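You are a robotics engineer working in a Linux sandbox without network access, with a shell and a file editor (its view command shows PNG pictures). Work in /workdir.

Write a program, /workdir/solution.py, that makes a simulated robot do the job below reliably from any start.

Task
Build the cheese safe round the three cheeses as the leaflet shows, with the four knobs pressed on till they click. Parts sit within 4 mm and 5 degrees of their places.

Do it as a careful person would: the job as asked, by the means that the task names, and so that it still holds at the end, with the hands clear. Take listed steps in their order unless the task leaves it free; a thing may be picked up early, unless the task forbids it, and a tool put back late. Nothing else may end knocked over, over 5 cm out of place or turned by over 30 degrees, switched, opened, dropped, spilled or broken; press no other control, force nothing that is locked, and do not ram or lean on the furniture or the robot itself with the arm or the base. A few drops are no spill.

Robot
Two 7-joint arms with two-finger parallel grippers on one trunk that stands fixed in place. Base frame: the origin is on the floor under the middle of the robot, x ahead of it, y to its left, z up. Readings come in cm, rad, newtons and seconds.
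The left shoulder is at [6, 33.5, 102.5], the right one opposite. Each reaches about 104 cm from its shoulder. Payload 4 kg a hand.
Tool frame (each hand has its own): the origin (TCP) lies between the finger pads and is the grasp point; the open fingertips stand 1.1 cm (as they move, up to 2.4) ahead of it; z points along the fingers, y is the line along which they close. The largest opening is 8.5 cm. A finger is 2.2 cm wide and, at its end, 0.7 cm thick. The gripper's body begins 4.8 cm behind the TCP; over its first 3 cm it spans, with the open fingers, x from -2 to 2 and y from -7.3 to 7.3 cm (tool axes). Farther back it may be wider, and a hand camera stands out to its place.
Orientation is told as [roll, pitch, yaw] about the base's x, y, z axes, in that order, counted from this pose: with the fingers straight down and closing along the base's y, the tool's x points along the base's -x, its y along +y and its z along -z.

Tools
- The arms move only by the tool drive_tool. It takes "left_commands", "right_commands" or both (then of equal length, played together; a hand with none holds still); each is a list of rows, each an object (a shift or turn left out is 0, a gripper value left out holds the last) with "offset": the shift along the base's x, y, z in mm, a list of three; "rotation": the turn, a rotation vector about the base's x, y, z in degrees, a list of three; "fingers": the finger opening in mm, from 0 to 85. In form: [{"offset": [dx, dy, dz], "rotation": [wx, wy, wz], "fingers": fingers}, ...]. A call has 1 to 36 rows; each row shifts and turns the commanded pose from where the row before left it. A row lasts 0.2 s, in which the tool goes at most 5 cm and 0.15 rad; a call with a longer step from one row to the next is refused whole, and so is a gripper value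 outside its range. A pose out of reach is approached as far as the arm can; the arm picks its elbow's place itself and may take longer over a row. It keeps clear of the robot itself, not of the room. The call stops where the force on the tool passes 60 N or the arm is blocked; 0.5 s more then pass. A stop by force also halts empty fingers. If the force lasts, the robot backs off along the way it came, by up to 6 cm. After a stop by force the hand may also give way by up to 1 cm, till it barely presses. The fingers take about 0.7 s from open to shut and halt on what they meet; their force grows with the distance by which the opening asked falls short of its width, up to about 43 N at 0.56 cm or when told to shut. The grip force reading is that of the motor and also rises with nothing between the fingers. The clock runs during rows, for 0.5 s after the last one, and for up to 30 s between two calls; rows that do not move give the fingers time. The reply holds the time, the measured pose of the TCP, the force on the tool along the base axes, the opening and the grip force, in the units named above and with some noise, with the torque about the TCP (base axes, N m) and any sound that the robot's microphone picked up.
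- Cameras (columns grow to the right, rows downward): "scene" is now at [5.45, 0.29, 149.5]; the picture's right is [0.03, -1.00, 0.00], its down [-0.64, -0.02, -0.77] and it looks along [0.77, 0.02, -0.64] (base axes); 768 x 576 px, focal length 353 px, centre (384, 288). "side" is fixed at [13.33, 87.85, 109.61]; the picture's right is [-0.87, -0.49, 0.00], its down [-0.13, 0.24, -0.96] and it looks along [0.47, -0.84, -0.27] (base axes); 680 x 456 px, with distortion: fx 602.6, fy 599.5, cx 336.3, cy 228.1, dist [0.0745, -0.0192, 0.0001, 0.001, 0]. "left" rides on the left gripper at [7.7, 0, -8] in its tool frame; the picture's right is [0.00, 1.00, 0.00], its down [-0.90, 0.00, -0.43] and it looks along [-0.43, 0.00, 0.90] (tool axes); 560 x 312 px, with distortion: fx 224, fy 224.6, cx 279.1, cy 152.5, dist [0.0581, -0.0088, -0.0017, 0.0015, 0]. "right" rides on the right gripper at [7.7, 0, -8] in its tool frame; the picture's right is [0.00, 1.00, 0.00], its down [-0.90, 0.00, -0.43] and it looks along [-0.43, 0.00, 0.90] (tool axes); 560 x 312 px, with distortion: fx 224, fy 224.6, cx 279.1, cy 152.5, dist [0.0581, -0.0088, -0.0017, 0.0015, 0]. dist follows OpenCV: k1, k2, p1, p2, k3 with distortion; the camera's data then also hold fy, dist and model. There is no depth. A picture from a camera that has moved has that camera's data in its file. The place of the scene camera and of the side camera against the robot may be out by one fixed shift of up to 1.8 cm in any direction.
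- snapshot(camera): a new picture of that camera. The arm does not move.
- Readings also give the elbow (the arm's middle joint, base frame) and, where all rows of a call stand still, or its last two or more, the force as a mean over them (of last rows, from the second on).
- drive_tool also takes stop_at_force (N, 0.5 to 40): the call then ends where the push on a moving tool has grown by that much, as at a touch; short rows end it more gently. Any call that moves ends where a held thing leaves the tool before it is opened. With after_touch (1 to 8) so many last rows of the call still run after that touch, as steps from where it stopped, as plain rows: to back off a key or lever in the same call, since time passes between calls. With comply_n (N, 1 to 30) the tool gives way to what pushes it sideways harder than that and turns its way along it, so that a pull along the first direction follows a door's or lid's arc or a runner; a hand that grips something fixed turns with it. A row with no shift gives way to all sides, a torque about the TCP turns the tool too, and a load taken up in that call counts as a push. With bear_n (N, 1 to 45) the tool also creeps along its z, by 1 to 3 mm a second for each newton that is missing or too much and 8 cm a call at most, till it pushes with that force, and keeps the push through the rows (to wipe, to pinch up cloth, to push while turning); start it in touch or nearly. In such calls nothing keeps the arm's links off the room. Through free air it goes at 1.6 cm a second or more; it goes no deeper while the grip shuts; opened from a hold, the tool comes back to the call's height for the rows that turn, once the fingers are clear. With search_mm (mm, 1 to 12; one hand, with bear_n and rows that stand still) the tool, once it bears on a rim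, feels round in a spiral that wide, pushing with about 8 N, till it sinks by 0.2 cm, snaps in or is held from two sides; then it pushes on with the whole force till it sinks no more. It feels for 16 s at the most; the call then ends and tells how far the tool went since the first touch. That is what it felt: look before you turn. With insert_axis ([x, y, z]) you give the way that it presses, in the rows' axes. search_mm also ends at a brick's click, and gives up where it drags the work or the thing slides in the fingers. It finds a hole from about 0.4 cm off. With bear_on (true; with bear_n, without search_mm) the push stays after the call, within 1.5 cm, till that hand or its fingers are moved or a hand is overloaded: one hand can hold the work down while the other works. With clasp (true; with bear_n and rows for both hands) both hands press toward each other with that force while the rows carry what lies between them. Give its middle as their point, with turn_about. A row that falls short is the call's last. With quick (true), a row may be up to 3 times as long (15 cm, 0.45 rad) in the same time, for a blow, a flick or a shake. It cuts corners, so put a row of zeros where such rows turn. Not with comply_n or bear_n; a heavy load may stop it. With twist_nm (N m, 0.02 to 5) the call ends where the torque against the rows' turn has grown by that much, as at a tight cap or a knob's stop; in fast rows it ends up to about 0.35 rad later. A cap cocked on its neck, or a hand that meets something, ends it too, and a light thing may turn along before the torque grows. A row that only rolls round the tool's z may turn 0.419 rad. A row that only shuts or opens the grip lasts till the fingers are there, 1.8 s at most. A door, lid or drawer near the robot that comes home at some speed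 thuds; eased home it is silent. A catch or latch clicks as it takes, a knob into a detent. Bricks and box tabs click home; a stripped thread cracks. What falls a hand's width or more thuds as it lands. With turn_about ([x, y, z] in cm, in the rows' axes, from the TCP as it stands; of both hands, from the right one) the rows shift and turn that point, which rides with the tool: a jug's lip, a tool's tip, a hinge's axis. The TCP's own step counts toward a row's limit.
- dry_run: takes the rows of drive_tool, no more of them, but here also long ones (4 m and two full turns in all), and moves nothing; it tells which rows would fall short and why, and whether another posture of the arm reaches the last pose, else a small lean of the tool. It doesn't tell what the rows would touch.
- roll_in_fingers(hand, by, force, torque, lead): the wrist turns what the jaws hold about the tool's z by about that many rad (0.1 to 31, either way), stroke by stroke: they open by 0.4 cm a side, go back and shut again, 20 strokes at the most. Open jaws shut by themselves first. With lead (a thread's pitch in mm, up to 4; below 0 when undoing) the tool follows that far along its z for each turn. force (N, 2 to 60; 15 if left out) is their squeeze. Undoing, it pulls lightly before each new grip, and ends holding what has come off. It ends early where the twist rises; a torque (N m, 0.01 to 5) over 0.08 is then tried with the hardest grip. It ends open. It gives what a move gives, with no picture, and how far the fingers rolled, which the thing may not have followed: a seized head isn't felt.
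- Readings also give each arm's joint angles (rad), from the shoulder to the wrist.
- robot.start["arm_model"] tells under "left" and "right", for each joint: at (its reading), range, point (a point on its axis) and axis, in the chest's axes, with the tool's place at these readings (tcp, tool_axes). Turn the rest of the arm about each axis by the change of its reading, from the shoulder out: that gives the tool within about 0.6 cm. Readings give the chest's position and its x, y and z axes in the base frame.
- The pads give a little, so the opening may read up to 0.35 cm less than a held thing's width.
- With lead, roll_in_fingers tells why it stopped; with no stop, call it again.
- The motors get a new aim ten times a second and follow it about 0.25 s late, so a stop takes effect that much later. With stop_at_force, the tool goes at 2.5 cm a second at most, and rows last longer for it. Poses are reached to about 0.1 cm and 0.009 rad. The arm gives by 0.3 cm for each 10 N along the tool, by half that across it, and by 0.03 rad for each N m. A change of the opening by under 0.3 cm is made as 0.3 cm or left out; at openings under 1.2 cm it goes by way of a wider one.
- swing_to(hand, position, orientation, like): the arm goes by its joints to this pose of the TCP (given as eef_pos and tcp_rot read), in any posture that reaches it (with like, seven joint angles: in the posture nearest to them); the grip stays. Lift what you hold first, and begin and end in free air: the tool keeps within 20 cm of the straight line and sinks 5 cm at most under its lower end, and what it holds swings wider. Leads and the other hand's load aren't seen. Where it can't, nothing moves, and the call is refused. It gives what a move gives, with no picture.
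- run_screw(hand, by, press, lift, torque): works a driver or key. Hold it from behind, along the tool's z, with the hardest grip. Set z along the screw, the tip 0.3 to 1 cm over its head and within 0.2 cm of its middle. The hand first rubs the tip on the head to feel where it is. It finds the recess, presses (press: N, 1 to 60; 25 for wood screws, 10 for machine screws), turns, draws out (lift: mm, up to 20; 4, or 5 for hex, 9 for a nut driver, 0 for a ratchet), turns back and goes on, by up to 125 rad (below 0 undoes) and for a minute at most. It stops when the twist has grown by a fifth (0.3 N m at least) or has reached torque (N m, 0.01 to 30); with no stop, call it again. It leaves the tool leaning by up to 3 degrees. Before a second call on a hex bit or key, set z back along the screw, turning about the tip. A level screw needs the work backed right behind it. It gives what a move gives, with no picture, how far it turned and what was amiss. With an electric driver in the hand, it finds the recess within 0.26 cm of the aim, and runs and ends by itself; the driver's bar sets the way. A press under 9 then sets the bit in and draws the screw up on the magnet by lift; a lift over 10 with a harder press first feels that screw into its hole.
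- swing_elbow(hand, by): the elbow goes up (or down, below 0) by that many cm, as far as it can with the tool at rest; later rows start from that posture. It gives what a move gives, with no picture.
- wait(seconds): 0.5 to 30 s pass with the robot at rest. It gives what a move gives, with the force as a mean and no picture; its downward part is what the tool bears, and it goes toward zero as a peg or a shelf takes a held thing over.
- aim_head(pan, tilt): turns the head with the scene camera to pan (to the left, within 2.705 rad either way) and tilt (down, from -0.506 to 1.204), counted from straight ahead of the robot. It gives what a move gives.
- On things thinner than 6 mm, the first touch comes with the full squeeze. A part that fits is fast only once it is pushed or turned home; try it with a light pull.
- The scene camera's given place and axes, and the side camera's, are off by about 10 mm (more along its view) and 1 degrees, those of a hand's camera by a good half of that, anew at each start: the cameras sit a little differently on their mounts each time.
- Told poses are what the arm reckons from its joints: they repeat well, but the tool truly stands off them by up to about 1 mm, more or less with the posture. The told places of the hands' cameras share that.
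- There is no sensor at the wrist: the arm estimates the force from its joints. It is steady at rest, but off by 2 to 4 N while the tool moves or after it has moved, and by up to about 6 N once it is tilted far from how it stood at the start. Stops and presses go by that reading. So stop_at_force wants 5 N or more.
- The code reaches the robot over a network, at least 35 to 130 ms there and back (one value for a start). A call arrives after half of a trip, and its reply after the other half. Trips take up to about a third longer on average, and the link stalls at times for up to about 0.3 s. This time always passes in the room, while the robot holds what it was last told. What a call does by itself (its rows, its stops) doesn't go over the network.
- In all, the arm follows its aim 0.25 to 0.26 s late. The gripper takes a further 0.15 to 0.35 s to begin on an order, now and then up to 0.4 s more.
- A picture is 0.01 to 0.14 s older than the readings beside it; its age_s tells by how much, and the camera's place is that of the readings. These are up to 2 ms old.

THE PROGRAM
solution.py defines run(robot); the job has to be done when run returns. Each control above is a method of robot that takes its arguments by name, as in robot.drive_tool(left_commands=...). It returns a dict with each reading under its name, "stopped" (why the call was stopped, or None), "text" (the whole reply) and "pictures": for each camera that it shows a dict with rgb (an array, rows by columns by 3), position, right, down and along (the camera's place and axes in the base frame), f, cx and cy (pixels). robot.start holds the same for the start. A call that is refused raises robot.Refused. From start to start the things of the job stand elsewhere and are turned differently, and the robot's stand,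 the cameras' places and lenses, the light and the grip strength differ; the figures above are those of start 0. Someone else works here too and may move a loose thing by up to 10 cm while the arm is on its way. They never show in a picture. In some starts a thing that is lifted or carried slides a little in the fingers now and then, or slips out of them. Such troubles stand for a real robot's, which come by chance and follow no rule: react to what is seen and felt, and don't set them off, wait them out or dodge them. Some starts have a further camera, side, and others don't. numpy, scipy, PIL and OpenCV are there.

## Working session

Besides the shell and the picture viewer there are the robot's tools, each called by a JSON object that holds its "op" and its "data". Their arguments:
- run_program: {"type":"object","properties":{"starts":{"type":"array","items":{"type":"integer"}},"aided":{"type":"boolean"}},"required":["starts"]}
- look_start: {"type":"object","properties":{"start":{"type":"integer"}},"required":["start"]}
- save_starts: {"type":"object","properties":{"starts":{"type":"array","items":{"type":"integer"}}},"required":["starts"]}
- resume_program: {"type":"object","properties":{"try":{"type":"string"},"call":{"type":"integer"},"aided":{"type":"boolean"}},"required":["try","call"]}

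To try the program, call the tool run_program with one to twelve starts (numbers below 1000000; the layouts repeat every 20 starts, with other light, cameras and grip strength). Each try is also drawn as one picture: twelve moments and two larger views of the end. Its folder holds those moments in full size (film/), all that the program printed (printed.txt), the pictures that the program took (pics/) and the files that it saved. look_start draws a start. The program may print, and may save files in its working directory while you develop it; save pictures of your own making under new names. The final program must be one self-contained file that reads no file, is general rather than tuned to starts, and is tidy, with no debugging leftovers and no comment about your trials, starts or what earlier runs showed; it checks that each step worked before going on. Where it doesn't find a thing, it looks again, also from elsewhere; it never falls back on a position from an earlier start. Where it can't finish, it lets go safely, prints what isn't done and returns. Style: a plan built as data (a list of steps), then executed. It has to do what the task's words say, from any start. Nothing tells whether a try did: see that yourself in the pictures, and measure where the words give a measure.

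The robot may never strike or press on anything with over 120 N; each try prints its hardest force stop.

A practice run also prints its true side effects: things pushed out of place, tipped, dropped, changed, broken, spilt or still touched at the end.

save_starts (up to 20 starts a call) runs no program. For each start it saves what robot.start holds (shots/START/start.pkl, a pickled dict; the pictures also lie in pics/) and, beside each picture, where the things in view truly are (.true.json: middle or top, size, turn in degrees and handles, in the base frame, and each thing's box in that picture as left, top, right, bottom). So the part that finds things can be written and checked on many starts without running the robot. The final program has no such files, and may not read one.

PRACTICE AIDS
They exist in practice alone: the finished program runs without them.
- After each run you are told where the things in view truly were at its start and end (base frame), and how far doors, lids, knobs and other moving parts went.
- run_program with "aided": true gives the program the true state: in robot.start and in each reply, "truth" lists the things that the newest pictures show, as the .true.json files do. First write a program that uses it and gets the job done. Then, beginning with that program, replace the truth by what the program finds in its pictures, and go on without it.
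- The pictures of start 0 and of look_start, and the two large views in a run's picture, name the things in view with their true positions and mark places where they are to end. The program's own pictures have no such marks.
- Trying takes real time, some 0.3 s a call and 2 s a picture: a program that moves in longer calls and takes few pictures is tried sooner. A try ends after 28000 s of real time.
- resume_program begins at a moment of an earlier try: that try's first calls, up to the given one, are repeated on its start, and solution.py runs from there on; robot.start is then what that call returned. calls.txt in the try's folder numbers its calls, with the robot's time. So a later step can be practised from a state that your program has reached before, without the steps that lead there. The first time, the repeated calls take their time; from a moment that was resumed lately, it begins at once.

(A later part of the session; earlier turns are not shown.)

{"op": "run_program", "data": {"starts": [607,608,609,610,611,612,613,614,615,616,617,618]}}

```text
start 607: the program ran to its end; ended at 1286 s after 880 calls; force stops 0; side effects: none; picture: runs/063_start607/film.png
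truly, at the start (base frame, cm): cheese safe floor middle [58.5, -4.9, 75.3], turned -105.0 degrees; grooved post middle [48.0, -31.1, 81.4], turned -68.0 degrees; grooved post middle [50.0, -35.9, 81.4], turned 22.0 degrees; grooved post middle [51.9, -40.8, 81.4], turned -68.0 degrees; grooved post middle [53.8, -45.6, 81.4], turned 22.0 degrees; gauze panel middle [56.6, -36.1, 79.3], turned -68.0 degrees; gauze panel middle [60.3, -34.6, 79.3], turned -68.0 degrees; gauze panel middle [64.0, -33.1, 79.3], turned -68.0 degrees; sliding gauze door middle [68.0, -31.6, 81.1], turned -68.0 degrees; small camembert middle [44.0, 33.3, 75.7], turned 4.0 degrees; blue cheese wedge middle [44.5, 25.6, 76.0], turned 4.0 degrees; waxed gouda block middle [45.0, 18.7, 75.7], turned 4.0 degrees; cheese safe roof middle [60.2, 27.0, 76.5], turned -86.0 degrees; brass knob middle [42.3, -33.4, 75.4], turned -68.0 degrees; brass knob middle [44.2, -38.2, 75.4], turned -68.0 degrees; brass knob middle [46.1, -43.1, 75.4], turned -68.0 degrees
truly, at the end (base frame, cm): cheese safe floor middle [58.6, -4.9, 75.3], turned -105.0 degrees; grooved post middle [67.4, 0.2, 81.9], turned -14.0 degrees; grooved post middle [53.5, 3.9, 81.9], turned 74.0 degrees; grooved post middle [63.6, -13.8, 81.9], turned -105.0 degrees; grooved post middle [49.7, -10.0, 81.9], turned 165.0 degrees; gauze panel middle [65.5, -6.9, 81.5], turned -105.0 degrees; gauze panel middle [60.4, 2.0, 81.5], turned -15.0 degrees; gauze panel middle [56.7, -11.9, 81.5], turned -15.0 degrees; sliding gauze door middle [51.6, -3.0, 83.3], turned -105.0 degrees; small camembert middle [61.7, -2.8, 77.9], turned 18.0 degrees; blue cheese wedge middle [60.0, -8.9, 78.2], turned -15.0 degrees; waxed gouda block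 middle [55.3, -4.0, 77.9], turned -105.0 degrees; cheese safe roof middle [58.5, -4.9, 88.7], turned -105.0 degrees; brass knob middle [49.0, -10.4, 88.9], turned -53.0 degrees; brass knob middle [68.1, 0.6, 88.9], turned -52.0 degrees; brass knob middle [64.1, -14.5, 88.9], turned -23.0 degrees
The cheese safe is built.

start 608: the program ran to its end; ended at 228 s after 162 calls; force stops 0; side effects: none; picture: runs/063_start608/film.png
truly, at the start (base frame, cm): cheese safe floor middle [57.3, 4.9, 75.3], turned -84.0 degrees; grooved post middle [50.8, -19.8, 81.4], turned -101.0 degrees; grooved post middle [49.8, -24.9, 81.4], turned -11.0 degrees; grooved post middle [48.7, -30.0, 81.4], turned -101.0 degrees; grooved post middle [47.7, -35.1, 81.4], turned -11.0 degrees; gauze panel middle [55.2, -28.6, 79.3], turned -101.0 degrees; gauze panel middle [59.2, -29.4, 79.3], turned -101.0 degrees; gauze panel middle [63.1, -30.2, 79.3], turned -101.0 degrees; sliding gauze door middle [67.3, -31.0, 81.1], turned -101.0 degrees; small camembert middle [49.1, 44.5, 75.7], turned -15.0 degrees; blue cheese wedge middle [47.1, 36.9, 76.0], turned -15.0 degrees; waxed gouda block middle [45.3, 30.3, 75.7], turned -15.0 degrees; cheese safe roof middle [62.4, 33.4, 76.5], turned -105.0 degrees; brass knob middle [44.7, -18.6, 75.4], turned -101.0 degrees; brass knob middle [43.7, -23.7, 75.4], turned -101.0 degrees; brass knob middle [42.7, -28.8, 75.4], turned -101.0 degrees
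truly, at the end (base frame, cm): cheese safe floor middle [57.3, 4.9, 75.3], turned -84.0 degrees; grooved post middle [50.8, -19.8, 81.4], turned -101.0 degrees; grooved post middle [49.8, -24.9, 81.4], turned -11.0 degrees; grooved post middle [48.7, -30.0, 81.4], turned -101.0 degrees; grooved post middle [47.7, -35.1, 81.4], turned -11.0 degrees; gauze panel middle [55.2, -28.6, 79.3], turned -101.0 degrees; gauze panel middle [59.2, -29.4, 79.3], turned -101.0 degrees; gauze panel middle [63.1, -30.2, 79.3], turned -101.0 degrees; sliding gauze door middle [67.3, -31.0, 81.1], turned -101.0 degrees; small camembert middle [49.1, 44.5, 75.7], turned -15.0 degrees; blue cheese wedge middle [47.1, 36.9, 76.0], turned -15.0 degrees; waxed gouda block middle [45.3, 30.3, 75.7], turned -15.0 degrees; cheese safe roof middle [62.4, 33.4, 76.5], turned -105.0 degrees; brass knob middle [44.7, -18.6, 75.4], turned -101.0 degrees; brass knob middle [43.7, -23.7, 75.4], turned -101.0 degrees; brass knob middle [42.7, -28.8, 75.4], turned -101.0 degrees
Stopped: the right arm fell 2.9 cm short (out of reach). Not done: calibrate the right camera; find the cheeses and the roof; find the posts, panels, door and knobs; note where the rack is; stand the back left post; stand the back right post; stand the front left post; stand the front right post; set down the camembert; set down the blue cheese wedge; set down the gouda block; check the camembert; check the blue cheese wedge; slide in the left panel; slide in the back panel; slide in the right panel; put on the roof; slide in the door; press on the back left knob; press on the back right knob; press on the front left knob; press on the front right knob; take the hands clear

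start 609: the program ran to its end; ended at 3442 s after 1532 calls; force stops 0; side effects: none; picture: runs/063_start609/film.png
truly, at the start (base frame, cm): cheese safe floor middle [53.9, -5.0, 75.3], turned -91.0 degrees; grooved post middle [45.0, -29.6, 81.4], turned -97.0 degrees; grooved post middle [44.4, -34.7, 81.4], turned -7.0 degrees; grooved post middle [43.8, -39.9, 81.4], turned -97.0 degrees; grooved post middle [43.2, -45.1, 81.4], turned -7.0 degrees; gauze panel middle [50.2, -38.0, 79.3], turned -97.0 degrees; gauze panel middle [54.1, -38.5, 79.3], turned -97.0 degrees; gauze panel middle [58.1, -39.0, 79.3], turned -97.0 degrees; sliding gauze door middle [62.4, -39.5, 81.1], turned -97.0 degrees; small camembert middle [42.2, 36.2, 75.7], turned -10.0 degrees; blue cheese wedge middle [40.8, 28.5, 76.0], turned -10.0 degrees; waxed gouda block middle [39.6, 21.7, 75.7], turned -10.0 degrees; cheese safe roof middle [56.4, 26.2, 76.5], turned -100.0 degrees; brass knob middle [38.9, -28.8, 75.4], turned -97.0 degrees; brass knob middle [38.3, -34.0, 75.4], turned -97.0 degrees; brass knob middle [37.7, -39.2, 75.4], turned -97.0 degrees
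truly, at the end (base frame, cm): cheese safe floor middle [53.9, -5.0, 75.3], turned -91.0 degrees; grooved post middle [61.3, 2.0, 81.9], turned -1.0 degrees; grooved post middle [46.9, 2.3, 81.9], turned 88.0 degrees; grooved post middle [60.9, -12.4, 81.9], turned -92.0 degrees; grooved post middle [46.5, -12.1, 81.9], turned 178.0 degrees; gauze panel middle [54.2, 2.1, 81.5], turned 179.0 degrees; gauze panel middle [61.1, -5.2, 81.5], turned -91.0 degrees; gauze panel middle [53.1, -19.9, 74.2], turned 177.0 degrees; sliding gauze door middle [62.5, -39.5, 81.1], turned -97.0 degrees; small camembert middle [56.4, -2.3, 77.9], turned -12.0 degrees; blue cheese wedge middle [56.0, -8.5, 78.2], turned -1.0 degrees; waxed gouda block middle [50.5, -5.0, 77.9], turned -92.0 degrees; cheese safe roof middle [56.4, 26.2, 76.5], turned -100.0 degrees; brass knob middle [38.9, -28.8, 75.4], turned -97.0 degrees; brass knob middle [38.3, -34.0, 75.4], turned -97.0 degrees; brass knob middle [37.7, -39.2, 75.4], turned -97.0 degrees
Stopped: not found: panel. Not done: slide in the right panel; put on the roof; slide in the door; press on the back left knob; press on the back right knob; press on the front left knob; press on the front right knob; take the hands clear

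start 610: the program ran to its end; ended at 1278 s after 857 calls; force stops 0; side effects: none; picture: runs/063_start610/film.png
truly, at the start (base frame, cm): cheese safe floor middle [53.7, 5.8, 75.3], turned -88.0 degrees; grooved post middle [44.5, -17.9, 81.4], turned -95.0 degrees; grooved post middle [44.0, -23.1, 81.4], turned -5.0 degrees; grooved post middle [43.6, -28.3, 81.4], turned -95.0 degrees; grooved post middle [43.1, -33.5, 81.4], turned -5.0 degrees; gauze panel middle [49.9, -26.3, 79.3], turned -95.0 degrees; gauze panel middle [53.8, -26.6, 79.3], turned -95.0 degrees; gauze panel middle [57.8, -26.9, 79.3], turned -95.0 degrees; sliding gauze door middle [62.1, -27.3, 81.1], turned -95.0 degrees; small camembert middle [39.0, 45.3, 75.7], turned 0.0 degrees; blue cheese wedge middle [39.0, 37.5, 76.0], turned 0.0 degrees; waxed gouda block middle [39.0, 30.6, 75.7], turned 0.0 degrees; cheese safe roof middle [54.7, 38.0, 76.5], turned -90.0 degrees; brass knob middle [38.3, -17.4, 75.4], turned -95.0 degrees; brass knob middle [37.8, -22.6, 75.4], turned -95.0 degrees; brass knob middle [37.4, -27.8, 75.4], turned -95.0 degrees
truly, at the end (base frame, cm): cheese safe floor middle [53.7, 5.7, 75.3], turned -89.0 degrees; grooved post middle [60.8, 13.1, 82.0], turned 1.0 degrees; grooved post middle [46.3, 12.7, 81.9], turned 91.0 degrees; grooved post middle [61.1, -1.3, 81.9], turned -88.0 degrees; grooved post middle [46.7, -1.7, 82.0], turned -178.0 degrees; gauze panel middle [53.6, 12.9, 81.5], turned -178.0 degrees; gauze panel middle [60.9, 5.9, 81.5], turned -89.0 degrees; gauze panel middle [53.9, -1.5, 81.5], turned -179.0 degrees; sliding gauze door middle [46.5, 5.5, 83.3], turned -89.0 degrees; small camembert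 middle [56.1, 8.5, 77.9], turned 1.0 degrees; blue cheese wedge middle [56.2, 2.5, 78.2], turned 2.0 degrees; waxed gouda block middle [50.3, 5.6, 77.9], turned -89.0 degrees; cheese safe roof middle [53.7, 5.7, 88.7], turned -89.0 degrees; brass knob middle [61.4, 13.7, 88.9], turned -162.0 degrees; brass knob middle [61.7, -1.9, 88.9], turned -111.0 degrees; brass knob middle [45.7, 13.3, 88.9], turned -154.0 degrees
The cheese safe is built.

start 611: the program ran to its end; ended at 1230 s after 878 calls; force stops 0; side effects: none; picture: runs/063_start611/film.png
truly, at the start (base frame, cm): cheese safe floor middle [53.2, 5.2, 75.3], turned -82.0 degrees; grooved post middle [43.8, -21.0, 81.4], turned -78.0 degrees; grooved post middle [44.9, -26.1, 81.4], turned 12.0 degrees; grooved post middle [45.9, -31.2, 81.4], turned -78.0 degrees; grooved post middle [47.0, -36.3, 81.4], turned 12.0 degrees; gauze panel middle [51.4, -27.4, 79.3], turned -78.0 degrees; gauze panel middle [55.3, -26.6, 79.3], turned -78.0 degrees; gauze panel middle [59.2, -25.8, 79.3], turned -78.0 degrees; sliding gauze door middle [63.4, -24.9, 81.1], turned -78.0 degrees; small camembert middle [41.1, 43.9, 75.7], turned 1.0 degrees; blue cheese wedge middle [41.2, 36.1, 76.0], turned 1.0 degrees; waxed gouda block middle [41.2, 29.2, 75.7], turned 1.0 degrees; cheese safe roof middle [56.8, 36.8, 76.5], turned -89.0 degrees; brass knob middle [37.8, -22.3, 75.4], turned -78.0 degrees; brass knob middle [38.8, -27.4, 75.4], turned -78.0 degrees; brass knob middle [39.9, -32.5, 75.4], turned -78.0 degrees
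truly, at the end (base frame, cm): cheese safe floor middle [53.2, 5.3, 75.3], turned -82.0 degrees; grooved post middle [59.4, 13.4, 81.9], turned 8.0 degrees; grooved post middle [45.1, 11.4, 81.9], turned 98.0 degrees; grooved post middle [61.4, -0.9, 81.9], turned -82.0 degrees; grooved post middle [47.1, -2.9, 81.9], turned -172.0 degrees; gauze panel middle [54.2, -1.9, 81.5], turned 8.0 degrees; gauze panel middle [60.4, 6.3, 81.5], turned -82.0 degrees; gauze panel middle [52.2, 12.4, 81.5], turned 8.0 degrees; sliding gauze door middle [46.1, 4.2, 83.3], turned -82.0 degrees; small camembert middle [55.2, 8.4, 77.9], turned 9.0 degrees; blue cheese wedge middle [56.0, 2.2, 78.2], turned 8.0 degrees; waxed gouda block middle [49.9, 4.7, 77.9], turned -82.0 degrees; cheese safe roof middle [53.2, 5.3, 88.7], turned -82.0 degrees; brass knob middle [62.0, -1.4, 88.9], turned -69.0 degrees; brass knob middle [59.9, 14.1, 88.9], turned -131.0 degrees; brass knob middle [44.4, 11.9, 88.9], turned -129.0 degrees
The cheese safe is built.

start 612: the program ran to its end; ended at 1213 s after 877 calls; force stops 0; side effects: none; picture: runs/063_start612/film.png
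truly, at the start (base frame, cm): cheese safe floor middle [54.1, 5.4, 75.3], turned -97.0 degrees; grooved post middle [47.1, -16.1, 81.4], turned -102.0 degrees; grooved post middle [46.0, -21.2, 81.4], turned -12.0 degrees; grooved post middle [44.9, -26.3, 81.4], turned -102.0 degrees; grooved post middle [43.8, -31.3, 81.4], turned -12.0 degrees; gauze panel middle [51.4, -25.0, 79.3], turned -102.0 degrees; gauze panel middle [55.3, -25.9, 79.3], turned -102.0 degrees; gauze panel middle [59.2, -26.7, 79.3], turned -102.0 degrees; sliding gauze door middle [63.4, -27.6, 81.1], turned -102.0 degrees; small camembert middle [39.7, 43.1, 75.7], turned -4.0 degrees; blue cheese wedge middle [39.1, 35.3, 76.0], turned -4.0 degrees; waxed gouda block middle [38.6, 28.4, 75.7], turned -4.0 degrees; cheese safe roof middle [54.8, 34.6, 76.5], turned -94.0 degrees; brass knob middle [41.0, -14.8, 75.4], turned -102.0 degrees; brass knob middle [39.9, -19.9, 75.4], turned -102.0 degrees; brass knob middle [38.8, -25.0, 75.4], turned -102.0 degrees
truly, at the end (base frame, cm): cheese safe floor middle [54.1, 5.4, 75.3], turned -97.0 degrees; grooved post middle [60.3, -2.6, 81.9], turned -97.0 degrees; grooved post middle [62.1, 11.7, 81.9], turned -7.0 degrees; grooved post middle [46.1, -0.9, 81.9], turned 173.0 degrees; grooved post middle [47.8, 13.4, 81.9], turned 83.0 degrees; gauze panel middle [54.9, 12.6, 81.5], turned 173.0 degrees; gauze panel middle [61.2, 4.6, 81.5], turned -97.0 degrees; gauze panel middle [53.2, -1.7, 81.5], turned 173.0 degrees; sliding gauze door middle [46.9, 6.2, 83.3], turned -97.0 degrees; small camembert middle [56.8, 7.9, 77.9], turned -12.0 degrees; blue cheese wedge middle [56.1, 1.7, 78.2], turned -7.0 degrees; waxed gouda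 block middle [50.7, 5.7, 77.9], turned -97.0 degrees; cheese safe roof middle [54.1, 5.4, 88.7], turned -97.0 degrees; brass knob middle [62.8, 12.2, 88.9], turned -50.0 degrees; brass knob middle [60.9, -3.3, 88.9], turned -110.0 degrees; brass knob middle [47.3, 14.1, 88.9], turned -109.0 degrees
The cheese safe is built.

start 613: the program ran to its end; ended at 1215 s after 871 calls; force stops 0; side effects: none; picture: runs/063_start613/film.png
truly, at the start (base frame, cm): cheese safe floor middle [57.5, 0.2, 75.3], turned -68.0 degrees; grooved post middle [48.8, -22.9, 81.4], turned -83.0 degrees; grooved post middle [49.5, -28.0, 81.4], turned 7.0 degrees; grooved post middle [50.1, -33.2, 81.4], turned -83.0 degrees; grooved post middle [50.8, -38.4, 81.4], turned 7.0 degrees; gauze panel middle [55.8, -29.8, 79.3], turned -83.0 degrees; gauze panel middle [59.8, -29.3, 79.3], turned -83.0 degrees; gauze panel middle [63.8, -28.8, 79.3], turned -83.0 degrees; sliding gauze door middle [68.1, -28.3, 81.1], turned -83.0 degrees; small camembert middle [44.1, 38.4, 75.7], turned -6.0 degrees; blue cheese wedge middle [43.3, 30.7, 76.0], turned -6.0 degrees; waxed gouda block middle [42.5, 23.8, 75.7], turned -6.0 degrees; cheese safe roof middle [58.9, 29.4, 76.5], turned -96.0 degrees; brass knob middle [42.7, -23.7, 75.4], turned -83.0 degrees; brass knob middle [43.3, -28.8, 75.4], turned -83.0 degrees; brass knob middle [44.0, -34.0, 75.4], turned -83.0 degrees
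truly, at the end (base frame, cm): cheese safe floor middle [54.4, -0.9, 75.3], turned -68.0 degrees; grooved post middle [58.5, 8.5, 81.9], turned 21.0 degrees; grooved post middle [63.8, -4.9, 81.9], turned -68.0 degrees; grooved post middle [50.4, -10.2, 81.9], turned -159.0 degrees; grooved post middle [45.1, 3.2, 81.9], turned 112.0 degrees; gauze panel middle [51.8, 5.9, 81.5], turned -159.0 degrees; gauze panel middle [61.2, 1.9, 81.5], turned -68.0 degrees; gauze panel middle [57.1, -7.5, 81.5], turned -159.0 degrees; sliding gauze door middle [47.8, -3.5, 83.3], turned -68.0 degrees; small camembert middle [55.7, 2.7, 77.9], turned -15.0 degrees; blue cheese wedge middle [57.9, -3.2, 78.2], turned 22.0 degrees; waxed gouda block middle [51.2, -2.1, 77.9], turned -68.0 degrees; cheese safe roof middle [54.5, -0.8, 88.7], turned -69.0 degrees; brass knob middle [58.8, 9.3, 88.9], turned -91.0 degrees; brass knob middle [64.5, -5.2, 88.9], turned -91.0 degrees; brass knob middle [44.3, 3.5, 88.9], turned -120.0 degrees
The cheese safe is built.

start 614: the program ran to its end; ended at 1229 s after 899 calls; force stops 0; side effects: none; picture: runs/063_start614/film.png
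truly, at the start (base frame, cm): cheese safe floor middle [54.2, -5.8, 75.3], turned -79.0 degrees; grooved post middle [45.4, -28.5, 81.4], turned -99.0 degrees; grooved post middle [44.6, -33.6, 81.4], turned -9.0 degrees; grooved post middle [43.8, -38.7, 81.4], turned -99.0 degrees; grooved post middle [43.0, -43.9, 81.4], turned -9.0 degrees; gauze panel middle [50.2, -37.1, 79.3], turned -99.0 degrees; gauze panel middle [54.2, -37.8, 79.3], turned -99.0 degrees; gauze panel middle [58.1, -38.4, 79.3], turned -99.0 degrees; sliding gauze door middle [62.4, -39.1, 81.1], turned -99.0 degrees; small camembert middle [40.2, 34.3, 75.7], turned 10.0 degrees; blue cheese wedge middle [41.5, 26.7, 76.0], turned 10.0 degrees; waxed gouda block middle [42.7, 19.9, 75.7], turned 10.0 degrees; cheese safe roof middle [56.9, 29.8, 76.5], turned -80.0 degrees; brass knob middle [39.3, -27.5, 75.4], turned -99.0 degrees; brass knob middle [38.5, -32.6, 75.4], turned -99.0 degrees; brass knob middle [37.7, -37.8, 75.4], turned -99.0 degrees
truly, at the end (base frame, cm): cheese safe floor middle [54.2, -5.8, 75.3], turned -79.0 degrees; grooved post middle [62.7, -11.5, 81.9], turned -79.0 degrees; grooved post middle [59.9, 2.6, 81.9], turned 11.0 degrees; grooved post middle [48.5, -14.2, 81.9], turned -170.0 degrees; grooved post middle [45.8, -0.1, 81.9], turned 101.0 degrees; gauze panel middle [52.9, 1.3, 81.5], turned -169.0 degrees; gauze panel middle [61.2, -4.4, 81.5], turned -79.0 degrees; gauze panel middle [55.5, -12.8, 81.5], turned -169.0 degrees; sliding gauze door middle [47.1, -7.2, 83.3], turned -79.0 degrees; small camembert middle [56.1, -2.7, 77.9], turned 20.0 degrees; blue cheese wedge middle [57.3, -8.7, 78.2], turned 11.0 degrees; waxed gouda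 block middle [50.9, -6.6, 77.9], turned -79.0 degrees; cheese safe roof middle [54.3, -5.8, 88.7], turned -79.0 degrees; brass knob middle [60.4, 3.3, 88.9], turned -88.0 degrees; brass knob middle [63.4, -12.0, 88.9], turned -89.0 degrees; brass knob middle [48.0, -14.9, 88.9], turned -29.0 degrees
The cheese safe is built.

start 615: the program ran to its end; ended at 1386 s after 914 calls; force stops 0; side effects: none; picture: runs/063_start615/film.png
truly, at the start (base frame, cm): cheese safe floor middle [62.3, 3.0, 75.3], turned -102.0 degrees; grooved post middle [55.9, -19.1, 81.4], turned -101.0 degrees; grooved post middle [54.9, -24.2, 81.4], turned -11.0 degrees; grooved post middle [53.9, -29.3, 81.4], turned -101.0 degrees; grooved post middle [52.9, -34.4, 81.4], turned -11.0 degrees; gauze panel middle [60.3, -27.9, 79.3], turned -101.0 degrees; gauze panel middle [64.3, -28.6, 79.3], turned -101.0 degrees; gauze panel middle [68.2, -29.4, 79.3], turned -101.0 degrees; sliding gauze door middle [72.4, -30.2, 81.1], turned -101.0 degrees; small camembert middle [52.2, 44.9, 75.7], turned -14.0 degrees; blue cheese wedge middle [50.3, 37.4, 76.0], turned -14.0 degrees; waxed gouda block middle [48.6, 30.7, 75.7], turned -14.0 degrees; cheese safe roof middle [65.6, 33.9, 76.5], turned -104.0 degrees; brass knob middle [49.8, -17.9, 75.4], turned -101.0 degrees; brass knob middle [48.8, -23.0, 75.4], turned -101.0 degrees; brass knob middle [47.8, -28.1, 75.4], turned -101.0 degrees
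truly, at the end (base frame, cm): cheese safe floor middle [52.4, 5.2, 75.3], turned -102.0 degrees; grooved post middle [57.9, -3.3, 81.9], turned -102.0 degrees; grooved post middle [60.9, 10.8, 81.9], turned -12.0 degrees; grooved post middle [43.8, -0.3, 82.0], turned 168.0 degrees; grooved post middle [46.8, 13.8, 81.9], turned 78.0 degrees; gauze panel middle [53.8, 12.3, 81.5], turned -12.0 degrees; gauze panel middle [59.4, 3.8, 81.5], turned -102.0 degrees; gauze panel middle [50.9, -1.8, 81.5], turned -12.0 degrees; sliding gauze door middle [45.3, 6.7, 83.3], turned -102.0 degrees; small camembert middle [55.4, 7.5, 77.9], turned -26.0 degrees; blue cheese wedge middle [54.0, 1.5, 78.2], turned -11.0 degrees; waxed gouda block middle [48.9, 5.9, 77.9], turned -102.0 degrees; cheese safe roof middle [52.4, 5.2, 88.7], turned -102.0 degrees; brass knob middle [61.6, 11.3, 88.9], turned -85.0 degrees; brass knob middle [58.4, -4.0, 88.9], turned -114.0 degrees; brass knob middle [46.3, 14.5, 88.9], turned -173.0 degrees
The cheese safe is built.

start 616: the program ran to its end; ended at 1258 s after 893 calls; force stops 0; side effects: none; picture: runs/063_start616/film.png
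truly, at the start (base frame, cm): cheese safe floor middle [63.3, 0.7, 75.3], turned -92.0 degrees; grooved post middle [54.7, -22.7, 81.4], turned -89.0 degrees; grooved post middle [54.7, -27.9, 81.4], turned 1.0 degrees; grooved post middle [54.8, -33.1, 81.4], turned -89.0 degrees; grooved post middle [54.9, -38.3, 81.4], turned 1.0 degrees; gauze panel middle [60.9, -30.4, 79.3], turned -89.0 degrees; gauze panel middle [64.9, -30.3, 79.3], turned -89.0 degrees; gauze panel middle [68.9, -30.3, 79.3], turned -89.0 degrees; sliding gauze door middle [73.2, -30.2, 81.1], turned -89.0 degrees; small camembert middle [52.0, 39.7, 75.7], turned -16.0 degrees; blue cheese wedge middle [49.8, 32.2, 76.0], turned -16.0 degrees; waxed gouda block middle [47.9, 25.5, 75.7], turned -16.0 degrees; cheese safe roof middle [65.0, 28.3, 76.5], turned -106.0 degrees; brass knob middle [48.5, -22.8, 75.4], turned -89.0 degrees; brass knob middle [48.5, -28.0, 75.4], turned -89.0 degrees; brass knob middle [48.6, -33.2, 75.4], turned -89.0 degrees
truly, at the end (base frame, cm): cheese safe floor middle [56.3, 1.0, 75.3], turned -93.0 degrees; grooved post middle [63.8, 7.8, 81.9], turned -3.0 degrees; grooved post middle [49.4, 8.5, 81.9], turned 87.0 degrees; grooved post middle [63.1, -6.5, 81.9], turned -93.0 degrees; grooved post middle [48.7, -5.9, 81.9], turned 177.0 degrees; gauze panel middle [56.5, 8.1, 81.5], turned -3.0 degrees; gauze panel middle [63.4, 0.7, 81.5], turned -93.0 degrees; gauze panel middle [55.9, -6.2, 81.5], turned -3.0 degrees; sliding gauze door middle [49.0, 1.3, 83.3], turned -93.0 degrees; small camembert middle [58.8, 3.7, 77.9], turned -18.0 degrees; blue cheese wedge middle [58.4, -2.6, 78.2], turned -3.0 degrees; waxed gouda block middle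 [52.9, 1.0, 77.9], turned -93.0 degrees; cheese safe roof middle [56.3, 1.0, 88.7], turned -93.0 degrees; brass knob middle [64.4, 8.4, 88.9], turned 178.0 degrees; brass knob middle [63.7, -7.2, 88.9], turned -92.0 degrees; brass knob middle [48.8, 9.1, 88.9], turned -151.0 degrees
The cheese safe is built.

start 617: the program ran to its end; ended at 1500 s after 1068 calls; force stops 0; side effects: none; picture: runs/063_start617/film.png
truly, at the start (base frame, cm): cheese safe floor middle [48.8, -9.3, 75.3], turned -112.0 degrees; grooved post middle [39.5, -31.7, 81.4], turned -96.0 degrees; grooved post middle [38.9, -36.9, 81.4], turned -6.0 degrees; grooved post middle [38.3, -42.0, 81.4], turned -96.0 degrees; grooved post middle [37.8, -47.2, 81.4], turned -6.0 degrees; gauze panel middle [44.7, -40.1, 79.3], turned -96.0 degrees; gauze panel middle [48.7, -40.5, 79.3], turned -96.0 degrees; gauze panel middle [52.6, -41.0, 79.3], turned -96.0 degrees; sliding gauze door middle [56.9, -41.4, 81.1], turned -96.0 degrees; small camembert middle [33.4, 27.9, 75.7], turned -3.0 degrees; blue cheese wedge middle [33.0, 20.1, 76.0], turned -3.0 degrees; waxed gouda block middle [32.6, 13.2, 75.7], turned -3.0 degrees; cheese safe roof middle [48.7, 19.7, 76.5], turned -93.0 degrees; brass knob middle [33.3, -31.0, 75.4], turned -96.0 degrees; brass knob middle [32.7, -36.2, 75.4], turned -96.0 degrees; brass knob middle [32.2, -41.4, 75.4], turned -96.0 degrees
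truly, at the end (base frame, cm): cheese safe floor middle [48.8, -9.3, 75.3], turned -112.0 degrees; grooved post middle [52.8, -18.7, 81.9], turned -111.0 degrees; grooved post middle [58.2, -5.4, 81.9], turned -22.0 degrees; grooved post middle [39.4, -13.3, 81.9], turned 157.0 degrees; grooved post middle [44.8, 0.1, 81.9], turned 68.0 degrees; gauze panel middle [51.4, -2.6, 81.5], turned -22.0 degrees; gauze panel middle [55.4, -12.0, 81.5], turned -112.0 degrees; gauze panel middle [46.1, -16.0, 81.5], turned 158.0 degrees; sliding gauze door middle [42.1, -6.6, 83.3], turned -112.0 degrees; small camembert middle [52.2, -7.6, 77.9], turned 96.0 degrees; blue cheese wedge middle [49.7, -13.4, 78.2], turned -22.0 degrees; waxed gouda block middle [45.6, -8.0, 77.9], turned -112.0 degrees; cheese safe roof middle [48.8, -9.3, 88.7], turned -112.0 degrees; brass knob middle [59.0, -5.0, 88.9], turned -88.0 degrees; brass knob middle [38.7, -13.6, 88.9], turned 89.0 degrees; brass knob middle [53.1, -19.5, 88.9], turned -89.0 degrees
The cheese safe is built.

start 618: the program ran to its end; ended at 1272 s after 894 calls; force stops 0; side effects: none; picture: runs/063_start618/film.png
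truly, at the start (base frame, cm): cheese safe floor middle [67.1, -2.9, 75.3], turned -90.0 degrees; grooved post middle [61.5, -29.7, 81.4], turned -97.0 degrees; grooved post middle [60.9, -34.9, 81.4], turned -7.0 degrees; grooved post middle [60.3, -40.1, 81.4], turned -97.0 degrees; grooved post middle [59.7, -45.2, 81.4], turned -7.0 degrees; gauze panel middle [66.7, -38.2, 79.3], turned -97.0 degrees; gauze panel middle [70.6, -38.7, 79.3], turned -97.0 degrees; gauze panel middle [74.6, -39.2, 79.3], turned -97.0 degrees; sliding gauze door middle [78.9, -39.7, 81.1], turned -97.0 degrees; small camembert middle [54.9, 35.8, 75.7], turned 1.0 degrees; blue cheese wedge middle [54.9, 28.0, 76.0], turned 1.0 degrees; waxed gouda block middle [55.0, 21.1, 75.7], turned 1.0 degrees; cheese safe roof middle [70.6, 28.6, 76.5], turned -89.0 degrees; brass knob middle [55.4, -29.0, 75.4], turned -97.0 degrees; brass knob middle [54.8, -34.2, 75.4], turned -97.0 degrees; brass knob middle [54.1, -39.3, 75.4], turned -97.0 degrees
truly, at the end (base frame, cm): cheese safe floor middle [58.7, -2.8, 75.3], turned -91.0 degrees; grooved post middle [66.0, 4.3, 81.9], turned -1.0 degrees; grooved post middle [51.6, 4.5, 81.9], turned 90.0 degrees; grooved post middle [65.9, -10.1, 81.9], turned -90.0 degrees; grooved post middle [51.5, -9.9, 82.0], turned 179.0 degrees; gauze panel middle [58.8, 4.4, 81.5], turned 180.0 degrees; gauze panel middle [65.9, -2.9, 81.5], turned -91.0 degrees; gauze panel middle [58.7, -9.9, 81.5], turned 179.0 degrees; sliding gauze door middle [51.6, -2.7, 83.3], turned -91.0 degrees; small camembert middle [61.2, -0.1, 77.9], turned 0.0 degrees; blue cheese wedge middle [61.1, -6.2, 78.2], turned -1.0 degrees; waxed gouda block middle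 [55.4, -2.8, 77.9], turned -90.0 degrees; cheese safe roof middle [58.8, -2.8, 88.7], turned -91.0 degrees; brass knob middle [66.6, 4.9, 88.9], turned -69.0 degrees; brass knob middle [66.5, -10.7, 88.9], turned -98.0 degrees; brass knob middle [51.0, 5.1, 88.9], turned -158.0 degrees
The cheese safe is built.
```

```bash
cd /workdir; cut -c1-260 runs/063_start608/log.txt | sed -n 3,80p; echo; grep -n -B22 -A8 SLIP runs/063_start609/log.txt | cut -c1-200 | head -80
```

```text
    #5 t18 r {'hand': 'right', 'position': [np.float64(37.88), np.float64(-42.02), np.float64(107.98)], 'like': [0, 0.3, 0, 1.5, 0, 1.35, 0], 'orientation': [np.float64(2.220446049250313e-16), np.float64(0.0), np.float64(3.141592653589793)]} [37.88, -42.02, 10
== find the floor  (call 7, 9 s real)
  cast scene [0.01 0.01]
  p0 hints ['floor 59,30:0.53', 'floor 54,4:0.43']
  cast right [-0.01  0.01]
  p1 safe False (58.88 30.27 73.99 y-0.0 t0.0) 0.38 0.38 0.38 0.38 0.38 []
  p2 safe True (63.25 33.80 74.00 y-15.0 t0.0) 0.53 0.53 0.53 0.51 0.50 []
== bring the floor within reach  (call 17, 21 s real)
== calibrate the left camera  (call 21, 26 s real)
  cast left [-0.    0.02]
  p4 safe False (63.25 33.80 74.00 y-15.0 t0.0) 0.37 0.36 0.36 0.36 0.35 []
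  p5 safe False (63.25 33.80 74.00 y-15.0 t0.0) 0.38 0.38 0.38 0.38 0.37 []
  p6 safe True (61.79 33.80 74.00 y-15.1 t0.0) 0.48 0.48 0.48 0.48 0.48 []
  p7 safe True (62.93 33.35 74.00 y-15.1 t0.0) 0.43 0.43 0.43 0.42 0.42 []
  p8 safe False (62.93 33.35 74.00 y-15.1 t0.0) 0.40 0.39 0.39 0.39 0.39 []
  p9 safe False (62.93 33.35 74.00 y-15.1 t0.0) 0.41 0.41 0.41 0.41 0.41 []
  cast left [-0.01  0.01]
  p10 safe True (63.69 33.64 74.00 y-15.2 t0.0) 0.46 0.45 0.45 0.45 0.45 []
    #54 t88 l {'hand': 'left', 'by': 2.5428328681529138} [54.32, 37.63, 94.09] F [-0.4, 0.8, -1.6] w 8.52 0.1  
  p11 safe True (63.56 33.81 74.00 y-15.0 t0.0) 0.45 0.45 0.45 0.44 0.44 []
  TROUBLE Trouble('the floor was not seen from enough sides')
== calibrate the left camera  (call 61, 73 s real)
  p12 safe True (62.37 33.29 74.00 y-15.2 t0.0) 0.43 0.43 0.43 0.42 0.42 []
  p13 safe False (62.37 33.29 74.00 y-15.2 t0.0) 0.41 0.41 0.41 0.41 0.41 []
  p14 safe True (61.76 33.79 74.00 y-15.2 t0.0) 0.49 0.48 0.48 0.48 0.48 []
  p15 safe True (62.61 33.64 74.00 y-15.1 t0.0) 0.51 0.51 0.50 0.50 0.50 []
  p16 safe True (60.97 34.20 74.00 y-14.3 t0.0) 0.43 0.40 0.40 0.39 0.39 []
  p17 safe True (63.59 34.95 74.00 y-15.3 t0.0) 0.48 0.48 0.47 0.46 0.44 []
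  p18 safe True (63.65 33.65 74.00 y-15.0 t0.0) 0.44 0.44 0.43 0.43 0.43 []
  p19 safe True (63.56 33.80 74.00 y-15.1 t0.0) 0.44 0.44 0.44 0.44 0.44 []
  calibrate [0.95 -0.38 -1.28 | -0.3 -0.4 -1.9] (62.92 33.09 73.89 y-13.5 t0.0) 0.104
== calibrate the right camera  (call 96, 132 s real)
  p20 safe True (61.45 29.48 74.00 y-15.6 t0.0) 0.47 0.46 0.45 0.45 0.44 []
  p21 safe True (62.95 33.68 74.00 y-14.5 t0.0) 0.59 0.54 0.51 0.50 0.41 []
    #111 t166 r  [48.62, 21.75, 92.58] F [-0.2, -0.7, 0.2] w 8.52 0.0  {'right hand out of reach, approached as far as the arm can': 'row 2 (row 2: joint 4 at its end (1 is at the shoulder); short by 3.7 cm and 0.105 rad)'}
  TROUBLE Trouble('the right arm fell 28.3 cm short (out of reach)')
    #115 t170 r  [48.5, 21.62, 93.67] F [2.1, -0.6, 0.1] w 8.52 0.1  {'right hand out of reach, approached as far as the arm can': 'row 1 (row 1: joint 4 at its end (1 is at the shoulder); short by 0.9 cm and 0.0 rad)'}
== calibrate the right camera  (call 116, 152 s real)
    #117 t172 r  [48.53, 21.37, 93.58] F [0.6, 0.7, 0.7] w 8.52 0.0  {'right hand out of reach, approached as far as the arm can': 'row 1 (row 1: joint 4 at its end (1 is at the shoulder); short by 0.2 cm and 0.052 rad)'}
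    #118 t175 r  [48.78, 20.64, 93.17] F [-0.4, 0.9, 1.3] w 8.52 0.0  {'right hand out of reach, approached as far as the arm can': 'row 3 (row 3: joint 4 at its end (1 is at the shoulder); short by 0.2 cm and 0.052 rad)'}
  TROUBLE Trouble('the right arm fell 2.3 cm short (out of reach)')
== calibrate the right camera  (call 123, 157 s real)
    #124 t180 r  [48.65, 20.47, 94.41] F [1.0, 1.5, 1.5] w 8.52 0.2  {'right hand out of reach, approached as far as the arm can': 'row 1 (row 1: joint 4 at its end (1 is at the shoulder); short by 0.4 cm and 0.105 rad)'}
  TROUBLE Trouble('the right arm fell 2.9 cm short (out of reach)')
== calibrate the right camera  (call 129, 160 s real)
    #131 t191 r {'hand': 'right', 'by': 8.807489213141267} [50.51, 19.29, 92.6] F [-0.5, -0.3, 1.3] w 8.52 0.1  
  p22 safe True (63.46 32.68 74.00 y-19.5 t0.0) 0.49 0.49 0.49 0.48 0.47 []
  p23 safe True (61.64 32.61 74.00 y-14.6 t0.0) 0.47 0.46 0.46 0.46 0.45 []
    #141 t203 r  [48.19, 21.86, 92.59] F [-0.2, 0.0, 0.0] w 8.52 0.1  {'right hand out of reach, approached as far as the arm can': 'row 2 (row 2: joint 4 at its end (1 is at the shoulder); short by 3.2 cm and 0.087 rad)'}
  TROUBLE Trouble('the right arm fell 26.9 cm short (out of reach)')
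    #145 t206 r  [48.23, 21.75, 93.68] F [-0.1, -0.1, 0.7] w 8.52 0.2  {'right hand out of reach, approached as far as the arm can': 'row 1 (row 1: joint 4 at its end (1 is at the shoulder); short by 0.9 cm and 0.0 rad)'}
== calibrate the right camera  (call 146, 180 s real)
    #147 t209 r  [48.3, 21.07, 93.37] F [-0.6, 1.0, 0.0] w 8.52 0.2  {'right hand out of reach, approached as far as the arm can': 'row 3 (row 3: joint 4 at its end (1 is at the shoulder); short by 0.3 cm and 0.105 rad)'}
    #148 t211 r  [48.51, 20.56, 93.09] F [0.6, -0.2, 0.7] w 8.52 0.0  {'right hand out of reach, approached as far as the arm can': 'row 2 (row 2: joint 4 at its end (1 is at the shoulder); short by 0.3 cm and 0.052 rad)'}
  TROUBLE Trouble('the right arm fell 2.2 cm short (out of reach)')
== calibrate the right camera  (call 153, 185 s real)
    #154 t217 r  [48.37, 20.39, 94.49] F [-0.7, -0.4, -0.5] w 8.52 0.1  {'right hand out of reach, approached as far as the arm can': 'row 1 (row 1: joint 4 at its end (1 is at the shoulder); short by 0.4 cm and 0.105 rad)'}
  TROUBLE Trouble('the right arm fell 2.9 cm short (out of reach)')
elbows 48.49 39.1 calls 162 real 190

195-    #508 t730 r {'stop_at_force': 12} [54.19, -38.48, 85.23] F [0.6, 0.6, 0.4] w 1.67 0.0  
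196-  p76 twoview [0.04 0.00 -0.00 | -0.1 -0.1 -0.0] 0.84 (54.24 -38.55 74.41 y-6.8 t0.2) last 0.95
197-    squeeze #516 0.000 -> w 0.49 F 21.5 [54.3, -38.53, 85.29]
198-  p77 safe True (53.95 -5.06 74.00 y-1.5 t0.0) 0.76 0.76 0.76 0.76 0.76 []
199-  p78 side [-0.04 0.06 -0.01 | -0.0 0.1 -0.0] 0.85 0.84 0.84 0.84 0.84 -> [-0.00 0.00 -0.00 | 0.0 -0.0 -0.0]
200-    #532 t764 r {'stop_at_force': 8.0} [61.11, -5.25, 95.41] F [1.6, 0.3, 1.0] w 0.49 21.5  
201-  p79 safe True (53.96 -5.05 74.00 y-1.5 t0.0) 0.78 0.77 0.77 0.77 0.77 []
202-  p80 side [-0.02 0.10 -0.01 | -0.0 0.1 -0.0] 0.82 0.82 0.82 0.82 0.81 -> [-0.00 0.00 -0.00 | 0.0 -0.0 -0.0]
203-  p80 grooves True [-0.03 -0.03 7.94 | -0.1 -0.0 0.0]
204-    #537 t774 r {'stop_at_force': 8.0} [61.14, -5.25, 87.48] F [1.0, 0.0, 4.2] w 0.49 22.0  
205-  p81 safe True (53.96 -5.01 74.00 y-1.5 t0.0) 0.78 0.78 0.78 0.78 0.74 []
206-  p81 grooves True [-0.01 -0.09 -0.00 | -0.2 0.0 -0.0]
207-  p82 safe True (53.95 -5.04 74.00 y-1.5 t0.0) 0.81 0.81 0.81 0.81 0.81 []
208-  p82 inspect [0.05 0.18 0.03 | 0.0 0.0 -0.0] 0.95
209-== slide in the right panel  (call 548, 1056 s real)
210-  choose (58.27 -39.02 74.39 y-6.7 t0.3) r pick h83 lean 0 pitch -3 -> h-1 cost 3.2 seat
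211-  p83 near panel [-0.04 0.01 0.02 | 0.0 0.0 0.0] 0.83 (58.16 -38.99 74.40 y-6.7 t0.3)
212-    #555 t799 r {'stop_at_force': 12} [58.07, -38.93, 85.19] F [1.4, 0.9, -0.3] w 1.73 0.0  
213-  p84 twoview [0.02 -0.01 0.02 | 0.1 -0.2 -0.1] 0.87 (58.22 -39.00 74.42 y-6.7 t0.1) last 0.90
214-    squeeze #561 0.000 -> w 0.52 F 21.6 [58.05, -38.94, 85.21]
215-    #565 t811 r  [53.69, -15.78, 102.79] F [0.7, -1.3, -0.3] w 0.0 17.7 stopped in row 3 (right hand): the held thing left the tool; the commanded pose is now the measured one {'heard': 'thud, thu
216-  TROUBLE Trouble('the right hand lost its part')
217:  SLIP right panel tool (53.69 -15.79 102.79 y178.5 t0.3) picked (58.22 -39.00 74.42 y-6.7 t0.1)
218-  TRUTH []
219-== slide in the right panel  (call 575, 1083 s real)
220-  choose (58.22 -39.00 74.42 y-6.7 t0.1) r pick h83 lean 0 pitch -3 -> h-1 cost 3.2 seat
221-  p86 near panel NONE 0.37 0.37 0.34 0.33 0.32
222-  p87 hints ['knob 37,-39:0.95', 'panel 55,2:0.85', 'knob 36,-44:0.82', 'knob 37,-34:0.75', 'knob 38,-29:0.72', 'panel 78,-20:0.67', 'knob 52,-4:0.64', 'panel 93,9:0.64', 'door 55,-35:0.58', 'pane
223-  p88 recognise knob ['37,-44:0.93', '38,-39:0.87', '39,-29:0.84', '38,-34:0.83']
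224-  p88 recognise door ['62,-40:0.94']
225-  p88 recognise panel []
```

```bash
cd /workdir && python3 dev/sum.py 063 130 | grep -v -E "^   (right panel|calibrate)" | cut -c1-190 | head -70
```

```text
## 063_start607 ['elbows 39.41 49.32 calls 880 real 1541'] swings 3 snaps 4
   back panel |  p78 side [0.21 -0.01 -0.20 | 0.0 -1.6 -0.0] 0.66 0.66 0.66 0.65 0.65 -> [-0.00 0.00 0.00 | -0.0 -1.6 0.0]
   back panel |  p78 grooves True [-0.06 -0.34 7.95 | -1.7 0.3 -0.2]
   door |  p95 twoview [-0.05 0.23 -0.01 | -2.5 4.4 0.2] 0.85 (67.79 -31.79 74.43 y21.4 t4.4) last 0.89
   cheeses cal-15.0/0.028 cal-15.1/0.033 0.00,0.03,0.0(8) -0.02,-0.07,-0.1(1) wax9.9/0.98 0.03,-0.01,-0.1(3) wax10.1/-0.56 snap19.8 snap16.2 snap18.3 snap16.0
## 063_start608 ['elbows 48.49 39.1 calls 162 real 190'] swings 2 snaps 0
   find the floor |  p1 safe False (58.88 30.27 73.99 y-0.0 t0.0) 0.38 0.38 0.38 0.38 0.38 []
   find the floor |  p2 safe True (63.25 33.80 74.00 y-15.0 t0.0) 0.53 0.53 0.53 0.51 0.50 []
   cheeses cal-13.5/0.104
## 063_start609 ['elbows 40.51 51.8 calls 1532 real 3708'] swings 9 snaps 0
   back right post |  p34 held [-0.12 -0.03 0.85 | 0.0 -0.3 0.1] 0.63 0.87
   back right post |  p35 held [-0.07 -0.02 0.79 | 0.0 -0.5 0.1] 0.60 0.85 2VIEWS
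   cheeses cal-1.5/0.048 cal-1.4/0.024 0.02,0.03,-0.0(10) -0.14,-0.00,0.3(2) wax10.4/1.04 0.06,0.04,-0.2(1) wax10.6/-0.58
## 063_start610 ['elbows 47.11 45.79 calls 857 real 1488'] swings 4 snaps 4
   cheeses cal1.6/0.032 cal1.6/0.027 0.02,-0.07,0.0(3) 0.01,0.08,0.5(1) wax9.7/0.92 0.05,-0.04,-0.3(3) wax9.9/-0.54 snap14.7 snap14.6 snap14.9 snap14.3
## 063_start611 ['elbows 45.7 45.9 calls 878 real 1471'] swings 4 snaps 4
   back left knob |  p104 twoview [0.04 -0.04 -0.38 | 0.0 0.0 0.0] 0.64 (39.38 -27.52 73.90 y-0.0 t0.0) last 0.57
   back left knob |  p107 inspect [0.00 -0.02 0.05 | 0.0 0.0 0.0] 0.49
   front left knob |  p118 inspect [0.02 -0.04 0.06 | 0.0 0.0 -0.0] 0.49
   cheeses cal8.2/0.031 cal8.1/0.043 -0.02,0.00,0.0(5) -0.03,-0.04,-0.0(1) wax9.8/0.86 0.09,0.03,-0.4(3) wax10.0/-0.55 snap13.7 snap17.3 snap16.9 snap16.3
## 063_start612 ['elbows 44.5 39.2 calls 877 real 1473'] swings 2 snaps 4
   back left knob |  p108 inspect [-0.36 -0.40 0.03 | 0.0 0.0 0.0] 0.55
   cheeses cal-7.1/0.025 cal-7.2/0.020 0.04,0.06,0.0(8) 0.04,-0.10,0.4(1) wax9.8/0.81 0.15,0.05,-0.3(3) wax10.1/-0.53 snap14.8 snap18.6 snap16.4 snap16.8
## 063_start613 ['elbows 39.51 39.01 calls 871 real 1494'] swings 0 snaps 4
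   camembert |  #314 t486 l 51.75000000000001 [44.06, 38.29, 77.27] F [1.1, 0.6, -0.2] w 5.28 0.0 stopped in row 1 (left hand): the held thing le
   door |  p97 twoview [-0.04 -0.41 -0.14 | 2.4 2.2 -0.1] 0.85 (67.57 -28.15 74.44 y7.0 t3.6) last 0.90
   cheeses cal21.6/0.031 cal21.5/0.046 0.06,0.05,0.0(8) -0.01,-0.12,0.4(1) wax9.4/0.99 0.00,-0.04,0.2(2) wax9.6/-0.54 snap16.4 snap16.5 snap17.8 snap20.6
## 063_start614 ['elbows 35.6 42.41 calls 899 real 1510'] swings 0 snaps 4
   camembert |  #305 t472 l 51.95 [40.11, 34.41, 77.19] F [1.0, 0.7, -3.8] w 5.2 0.2 stopped in row 1 (left hand): the held thing left the tool; 
   gouda block |  p61 held [0.06 0.13 0.00 | -0.0 -2.6 0.1] 0.83 0.83
   cheeses cal10.8/0.020 cal10.8/0.023 0.07,-0.03,-0.0(9) 0.05,-0.05,0.2(1) wax10.2/1.04 0.12,-0.00,0.4(3) wax10.4/-0.59 snap17.1 snap17.6 snap16.3 snap18.5
## 063_start615 ['elbows 45.9 40.2 calls 914 real 1567'] swings 1 snaps 4
   blue cheese wedge |  p55 twoview [-0.00 0.02 0.03 | 0.0 0.0 -0.1] 0.48 (50.39 37.36 74.45 y-14.5 t0.0) last 0.00
   blue cheese wedge |  TROUBLE Trouble('the wedge is not between the fingers')
   blue cheese wedge |  p56 near wedge NONE 0.13 0.12 0.11 0.11 0.10
   back left knob |  p116 inspect [-0.22 -0.48 0.06 | 0.0 0.0 -0.0] 0.57
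   cheeses cal-12.0/0.029 cal-12.0/0.022 0.04,0.04,0.0(5) -0.01,0.11,0.6(1) wax9.9/0.84 0.11,-0.12,-0.1(3) wax10.1/0.75 snap13.9 snap16.7 snap15.4 snap15.9
## 063_start616 ['elbows 41.6 44.22 calls 893 real 1474'] swings 1 snaps 4
   back left knob |  p107 inspect [0.50 0.09 0.04 | 0.0 0.0 -0.0] 0.62
   back right knob |  p108 near knob NONE 0.00 0.00 0.00 0.00 0.00
   cheeses cal-2.3/0.030 cal-2.2/0.033 0.02,0.06,0.0(7) -0.08,-0.02,0.2(1) wax9.2/0.87 0.08,0.03,-0.0(3) wax9.4/-0.54 snap16.2 snap18.2 snap15.8 snap17.1
## 063_start617 ['elbows 37.2 51.4 calls 1068 real 1620'] swings 10 snaps 4
   back panel |  #495 t722 r [48.57, -40.5, 87.78] F [1.1, 1.8, -0.6] w 0.0 31.6 stopped in row 4 (right hand): the held thing left the tool; the 
   back panel |  TROUBLE Trouble('the right hand lost its part')
   back panel |  SLIP back panel tool (48.57 -40.50 87.76 y84.3 t0.4) picked (48.65 -40.62 74.54 y-5.9 t0.7)
   front left knob |  #803 t1148 r [33.12, -36.14, 91.92] F [1.3, 1.2, 0.4] w 0.0 31.0 stopped in row 4 (right hand): the held thing left the tool; the
   front left knob |  TROUBLE Trouble('the right hand lost its part')
   front left knob |  SLIP front left knob tool (33.11 -36.14 91.91 y180.0 t0.4) picked (33.13 -36.19 74.46 y-0.0 t0.0)
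   front left knob |  p125 SURVEY [('upright', '(31.95 -46.51 74.40 y-0.0 t0.0)')] []
   front left knob |  p128 SURVEY [('upturned', '(33.30 -33.02 74.64 y-1.1 t20.8)')] []
   front left knob |  p133 inspect [-0.27 -0.57 -0.01 | 0.0 0.0 0.0] 0.58
   front left knob |  p134 inspect [-0.50 -0.17 0.06 | 0.0 0.0 -0.0] 0.71
   front right knob |  PUTDOWN (33.49 -39.83 75.43 y-91.1 t72.0)
   front right knob |  #960 t1347 r {'hand': 'right', 'position': [np.float64(38.38), np.float64(-41.9), np.float64(107.99)], 'like': [0, 0.3, 0, 1.5, 0
   front right knob |  p139 SURVEY [('lying', '(33.75 -38.15 74.43 y-89.7 t0.0)')] []
   front right knob |  PUTDOWN (33.52 -39.86 75.43 y-89.7 t72.0)
   front right knob |  #1005 t1414 r {'hand': 'right', 'position': [np.float64(38.38), np.float64(-41.9), np.float64(107.99)], 'like': [0, 0.3, 0, 1.5, 
   front right knob |  #1011 t1427 r {'hand': 'right', 'position': [np.float64(38.38), np.float64(-41.9), np.float64(107.99)], 'like': [0, 0.3, 0, 1.5, 
   front right knob |  p144 SURVEY [('upright', '(33.42 -38.89 74.37 y-0.0 t0.0)')] []
   cheeses cal-22.3/0.025 cal-22.0/0.043 0.03,-0.05,0.0(7) -0.04,-0.07,0.6(1) wax9.7/1.03 0.06,-0.04,-0.4(3) wax9.9/-0.53 snap16.4 snap16.6 snap16.0 snap13.3
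## 063_start618 ['elbows 41.2 47.8 calls 894 real 1542'] swings 0 snaps 4
   back left knob |  p105 near knob [2.21 -0.28 -0.04 | 0.0 0.0 0.0] 0.83 (57.45 -29.24 74.34 y-0.0 t0.0)
   back right knob |  p111 near knob [2.18 -0.15 0.01 | 0.0 0.0 0.0] 0.74 (56.83 -34.32 74.40 y-0.0 t0.0)
   front left knob |  p117 near knob [2.14 -0.16 0.07 | 0.0 0.0 0.0] 0.76 (56.17 -39.50 74.45 y-0.0 t0.0)
   front right knob |  p123 near knob [2.05 -0.17 -0.03 | 0.0 0.0 0.0] 0.59 (55.42 -44.68 74.36 y-0.0 t0.0)
   cheeses cal-0.3/0.019 cal-0.3/0.051 0.03,-0.06,0.0(3) 0.01,0.00,0.2(1) wax9.2/-0.43 0.05,0.02,0.2(3) wax9.5/-0.52 snap17.5 snap14.5 snap17.7 snap14.9
```

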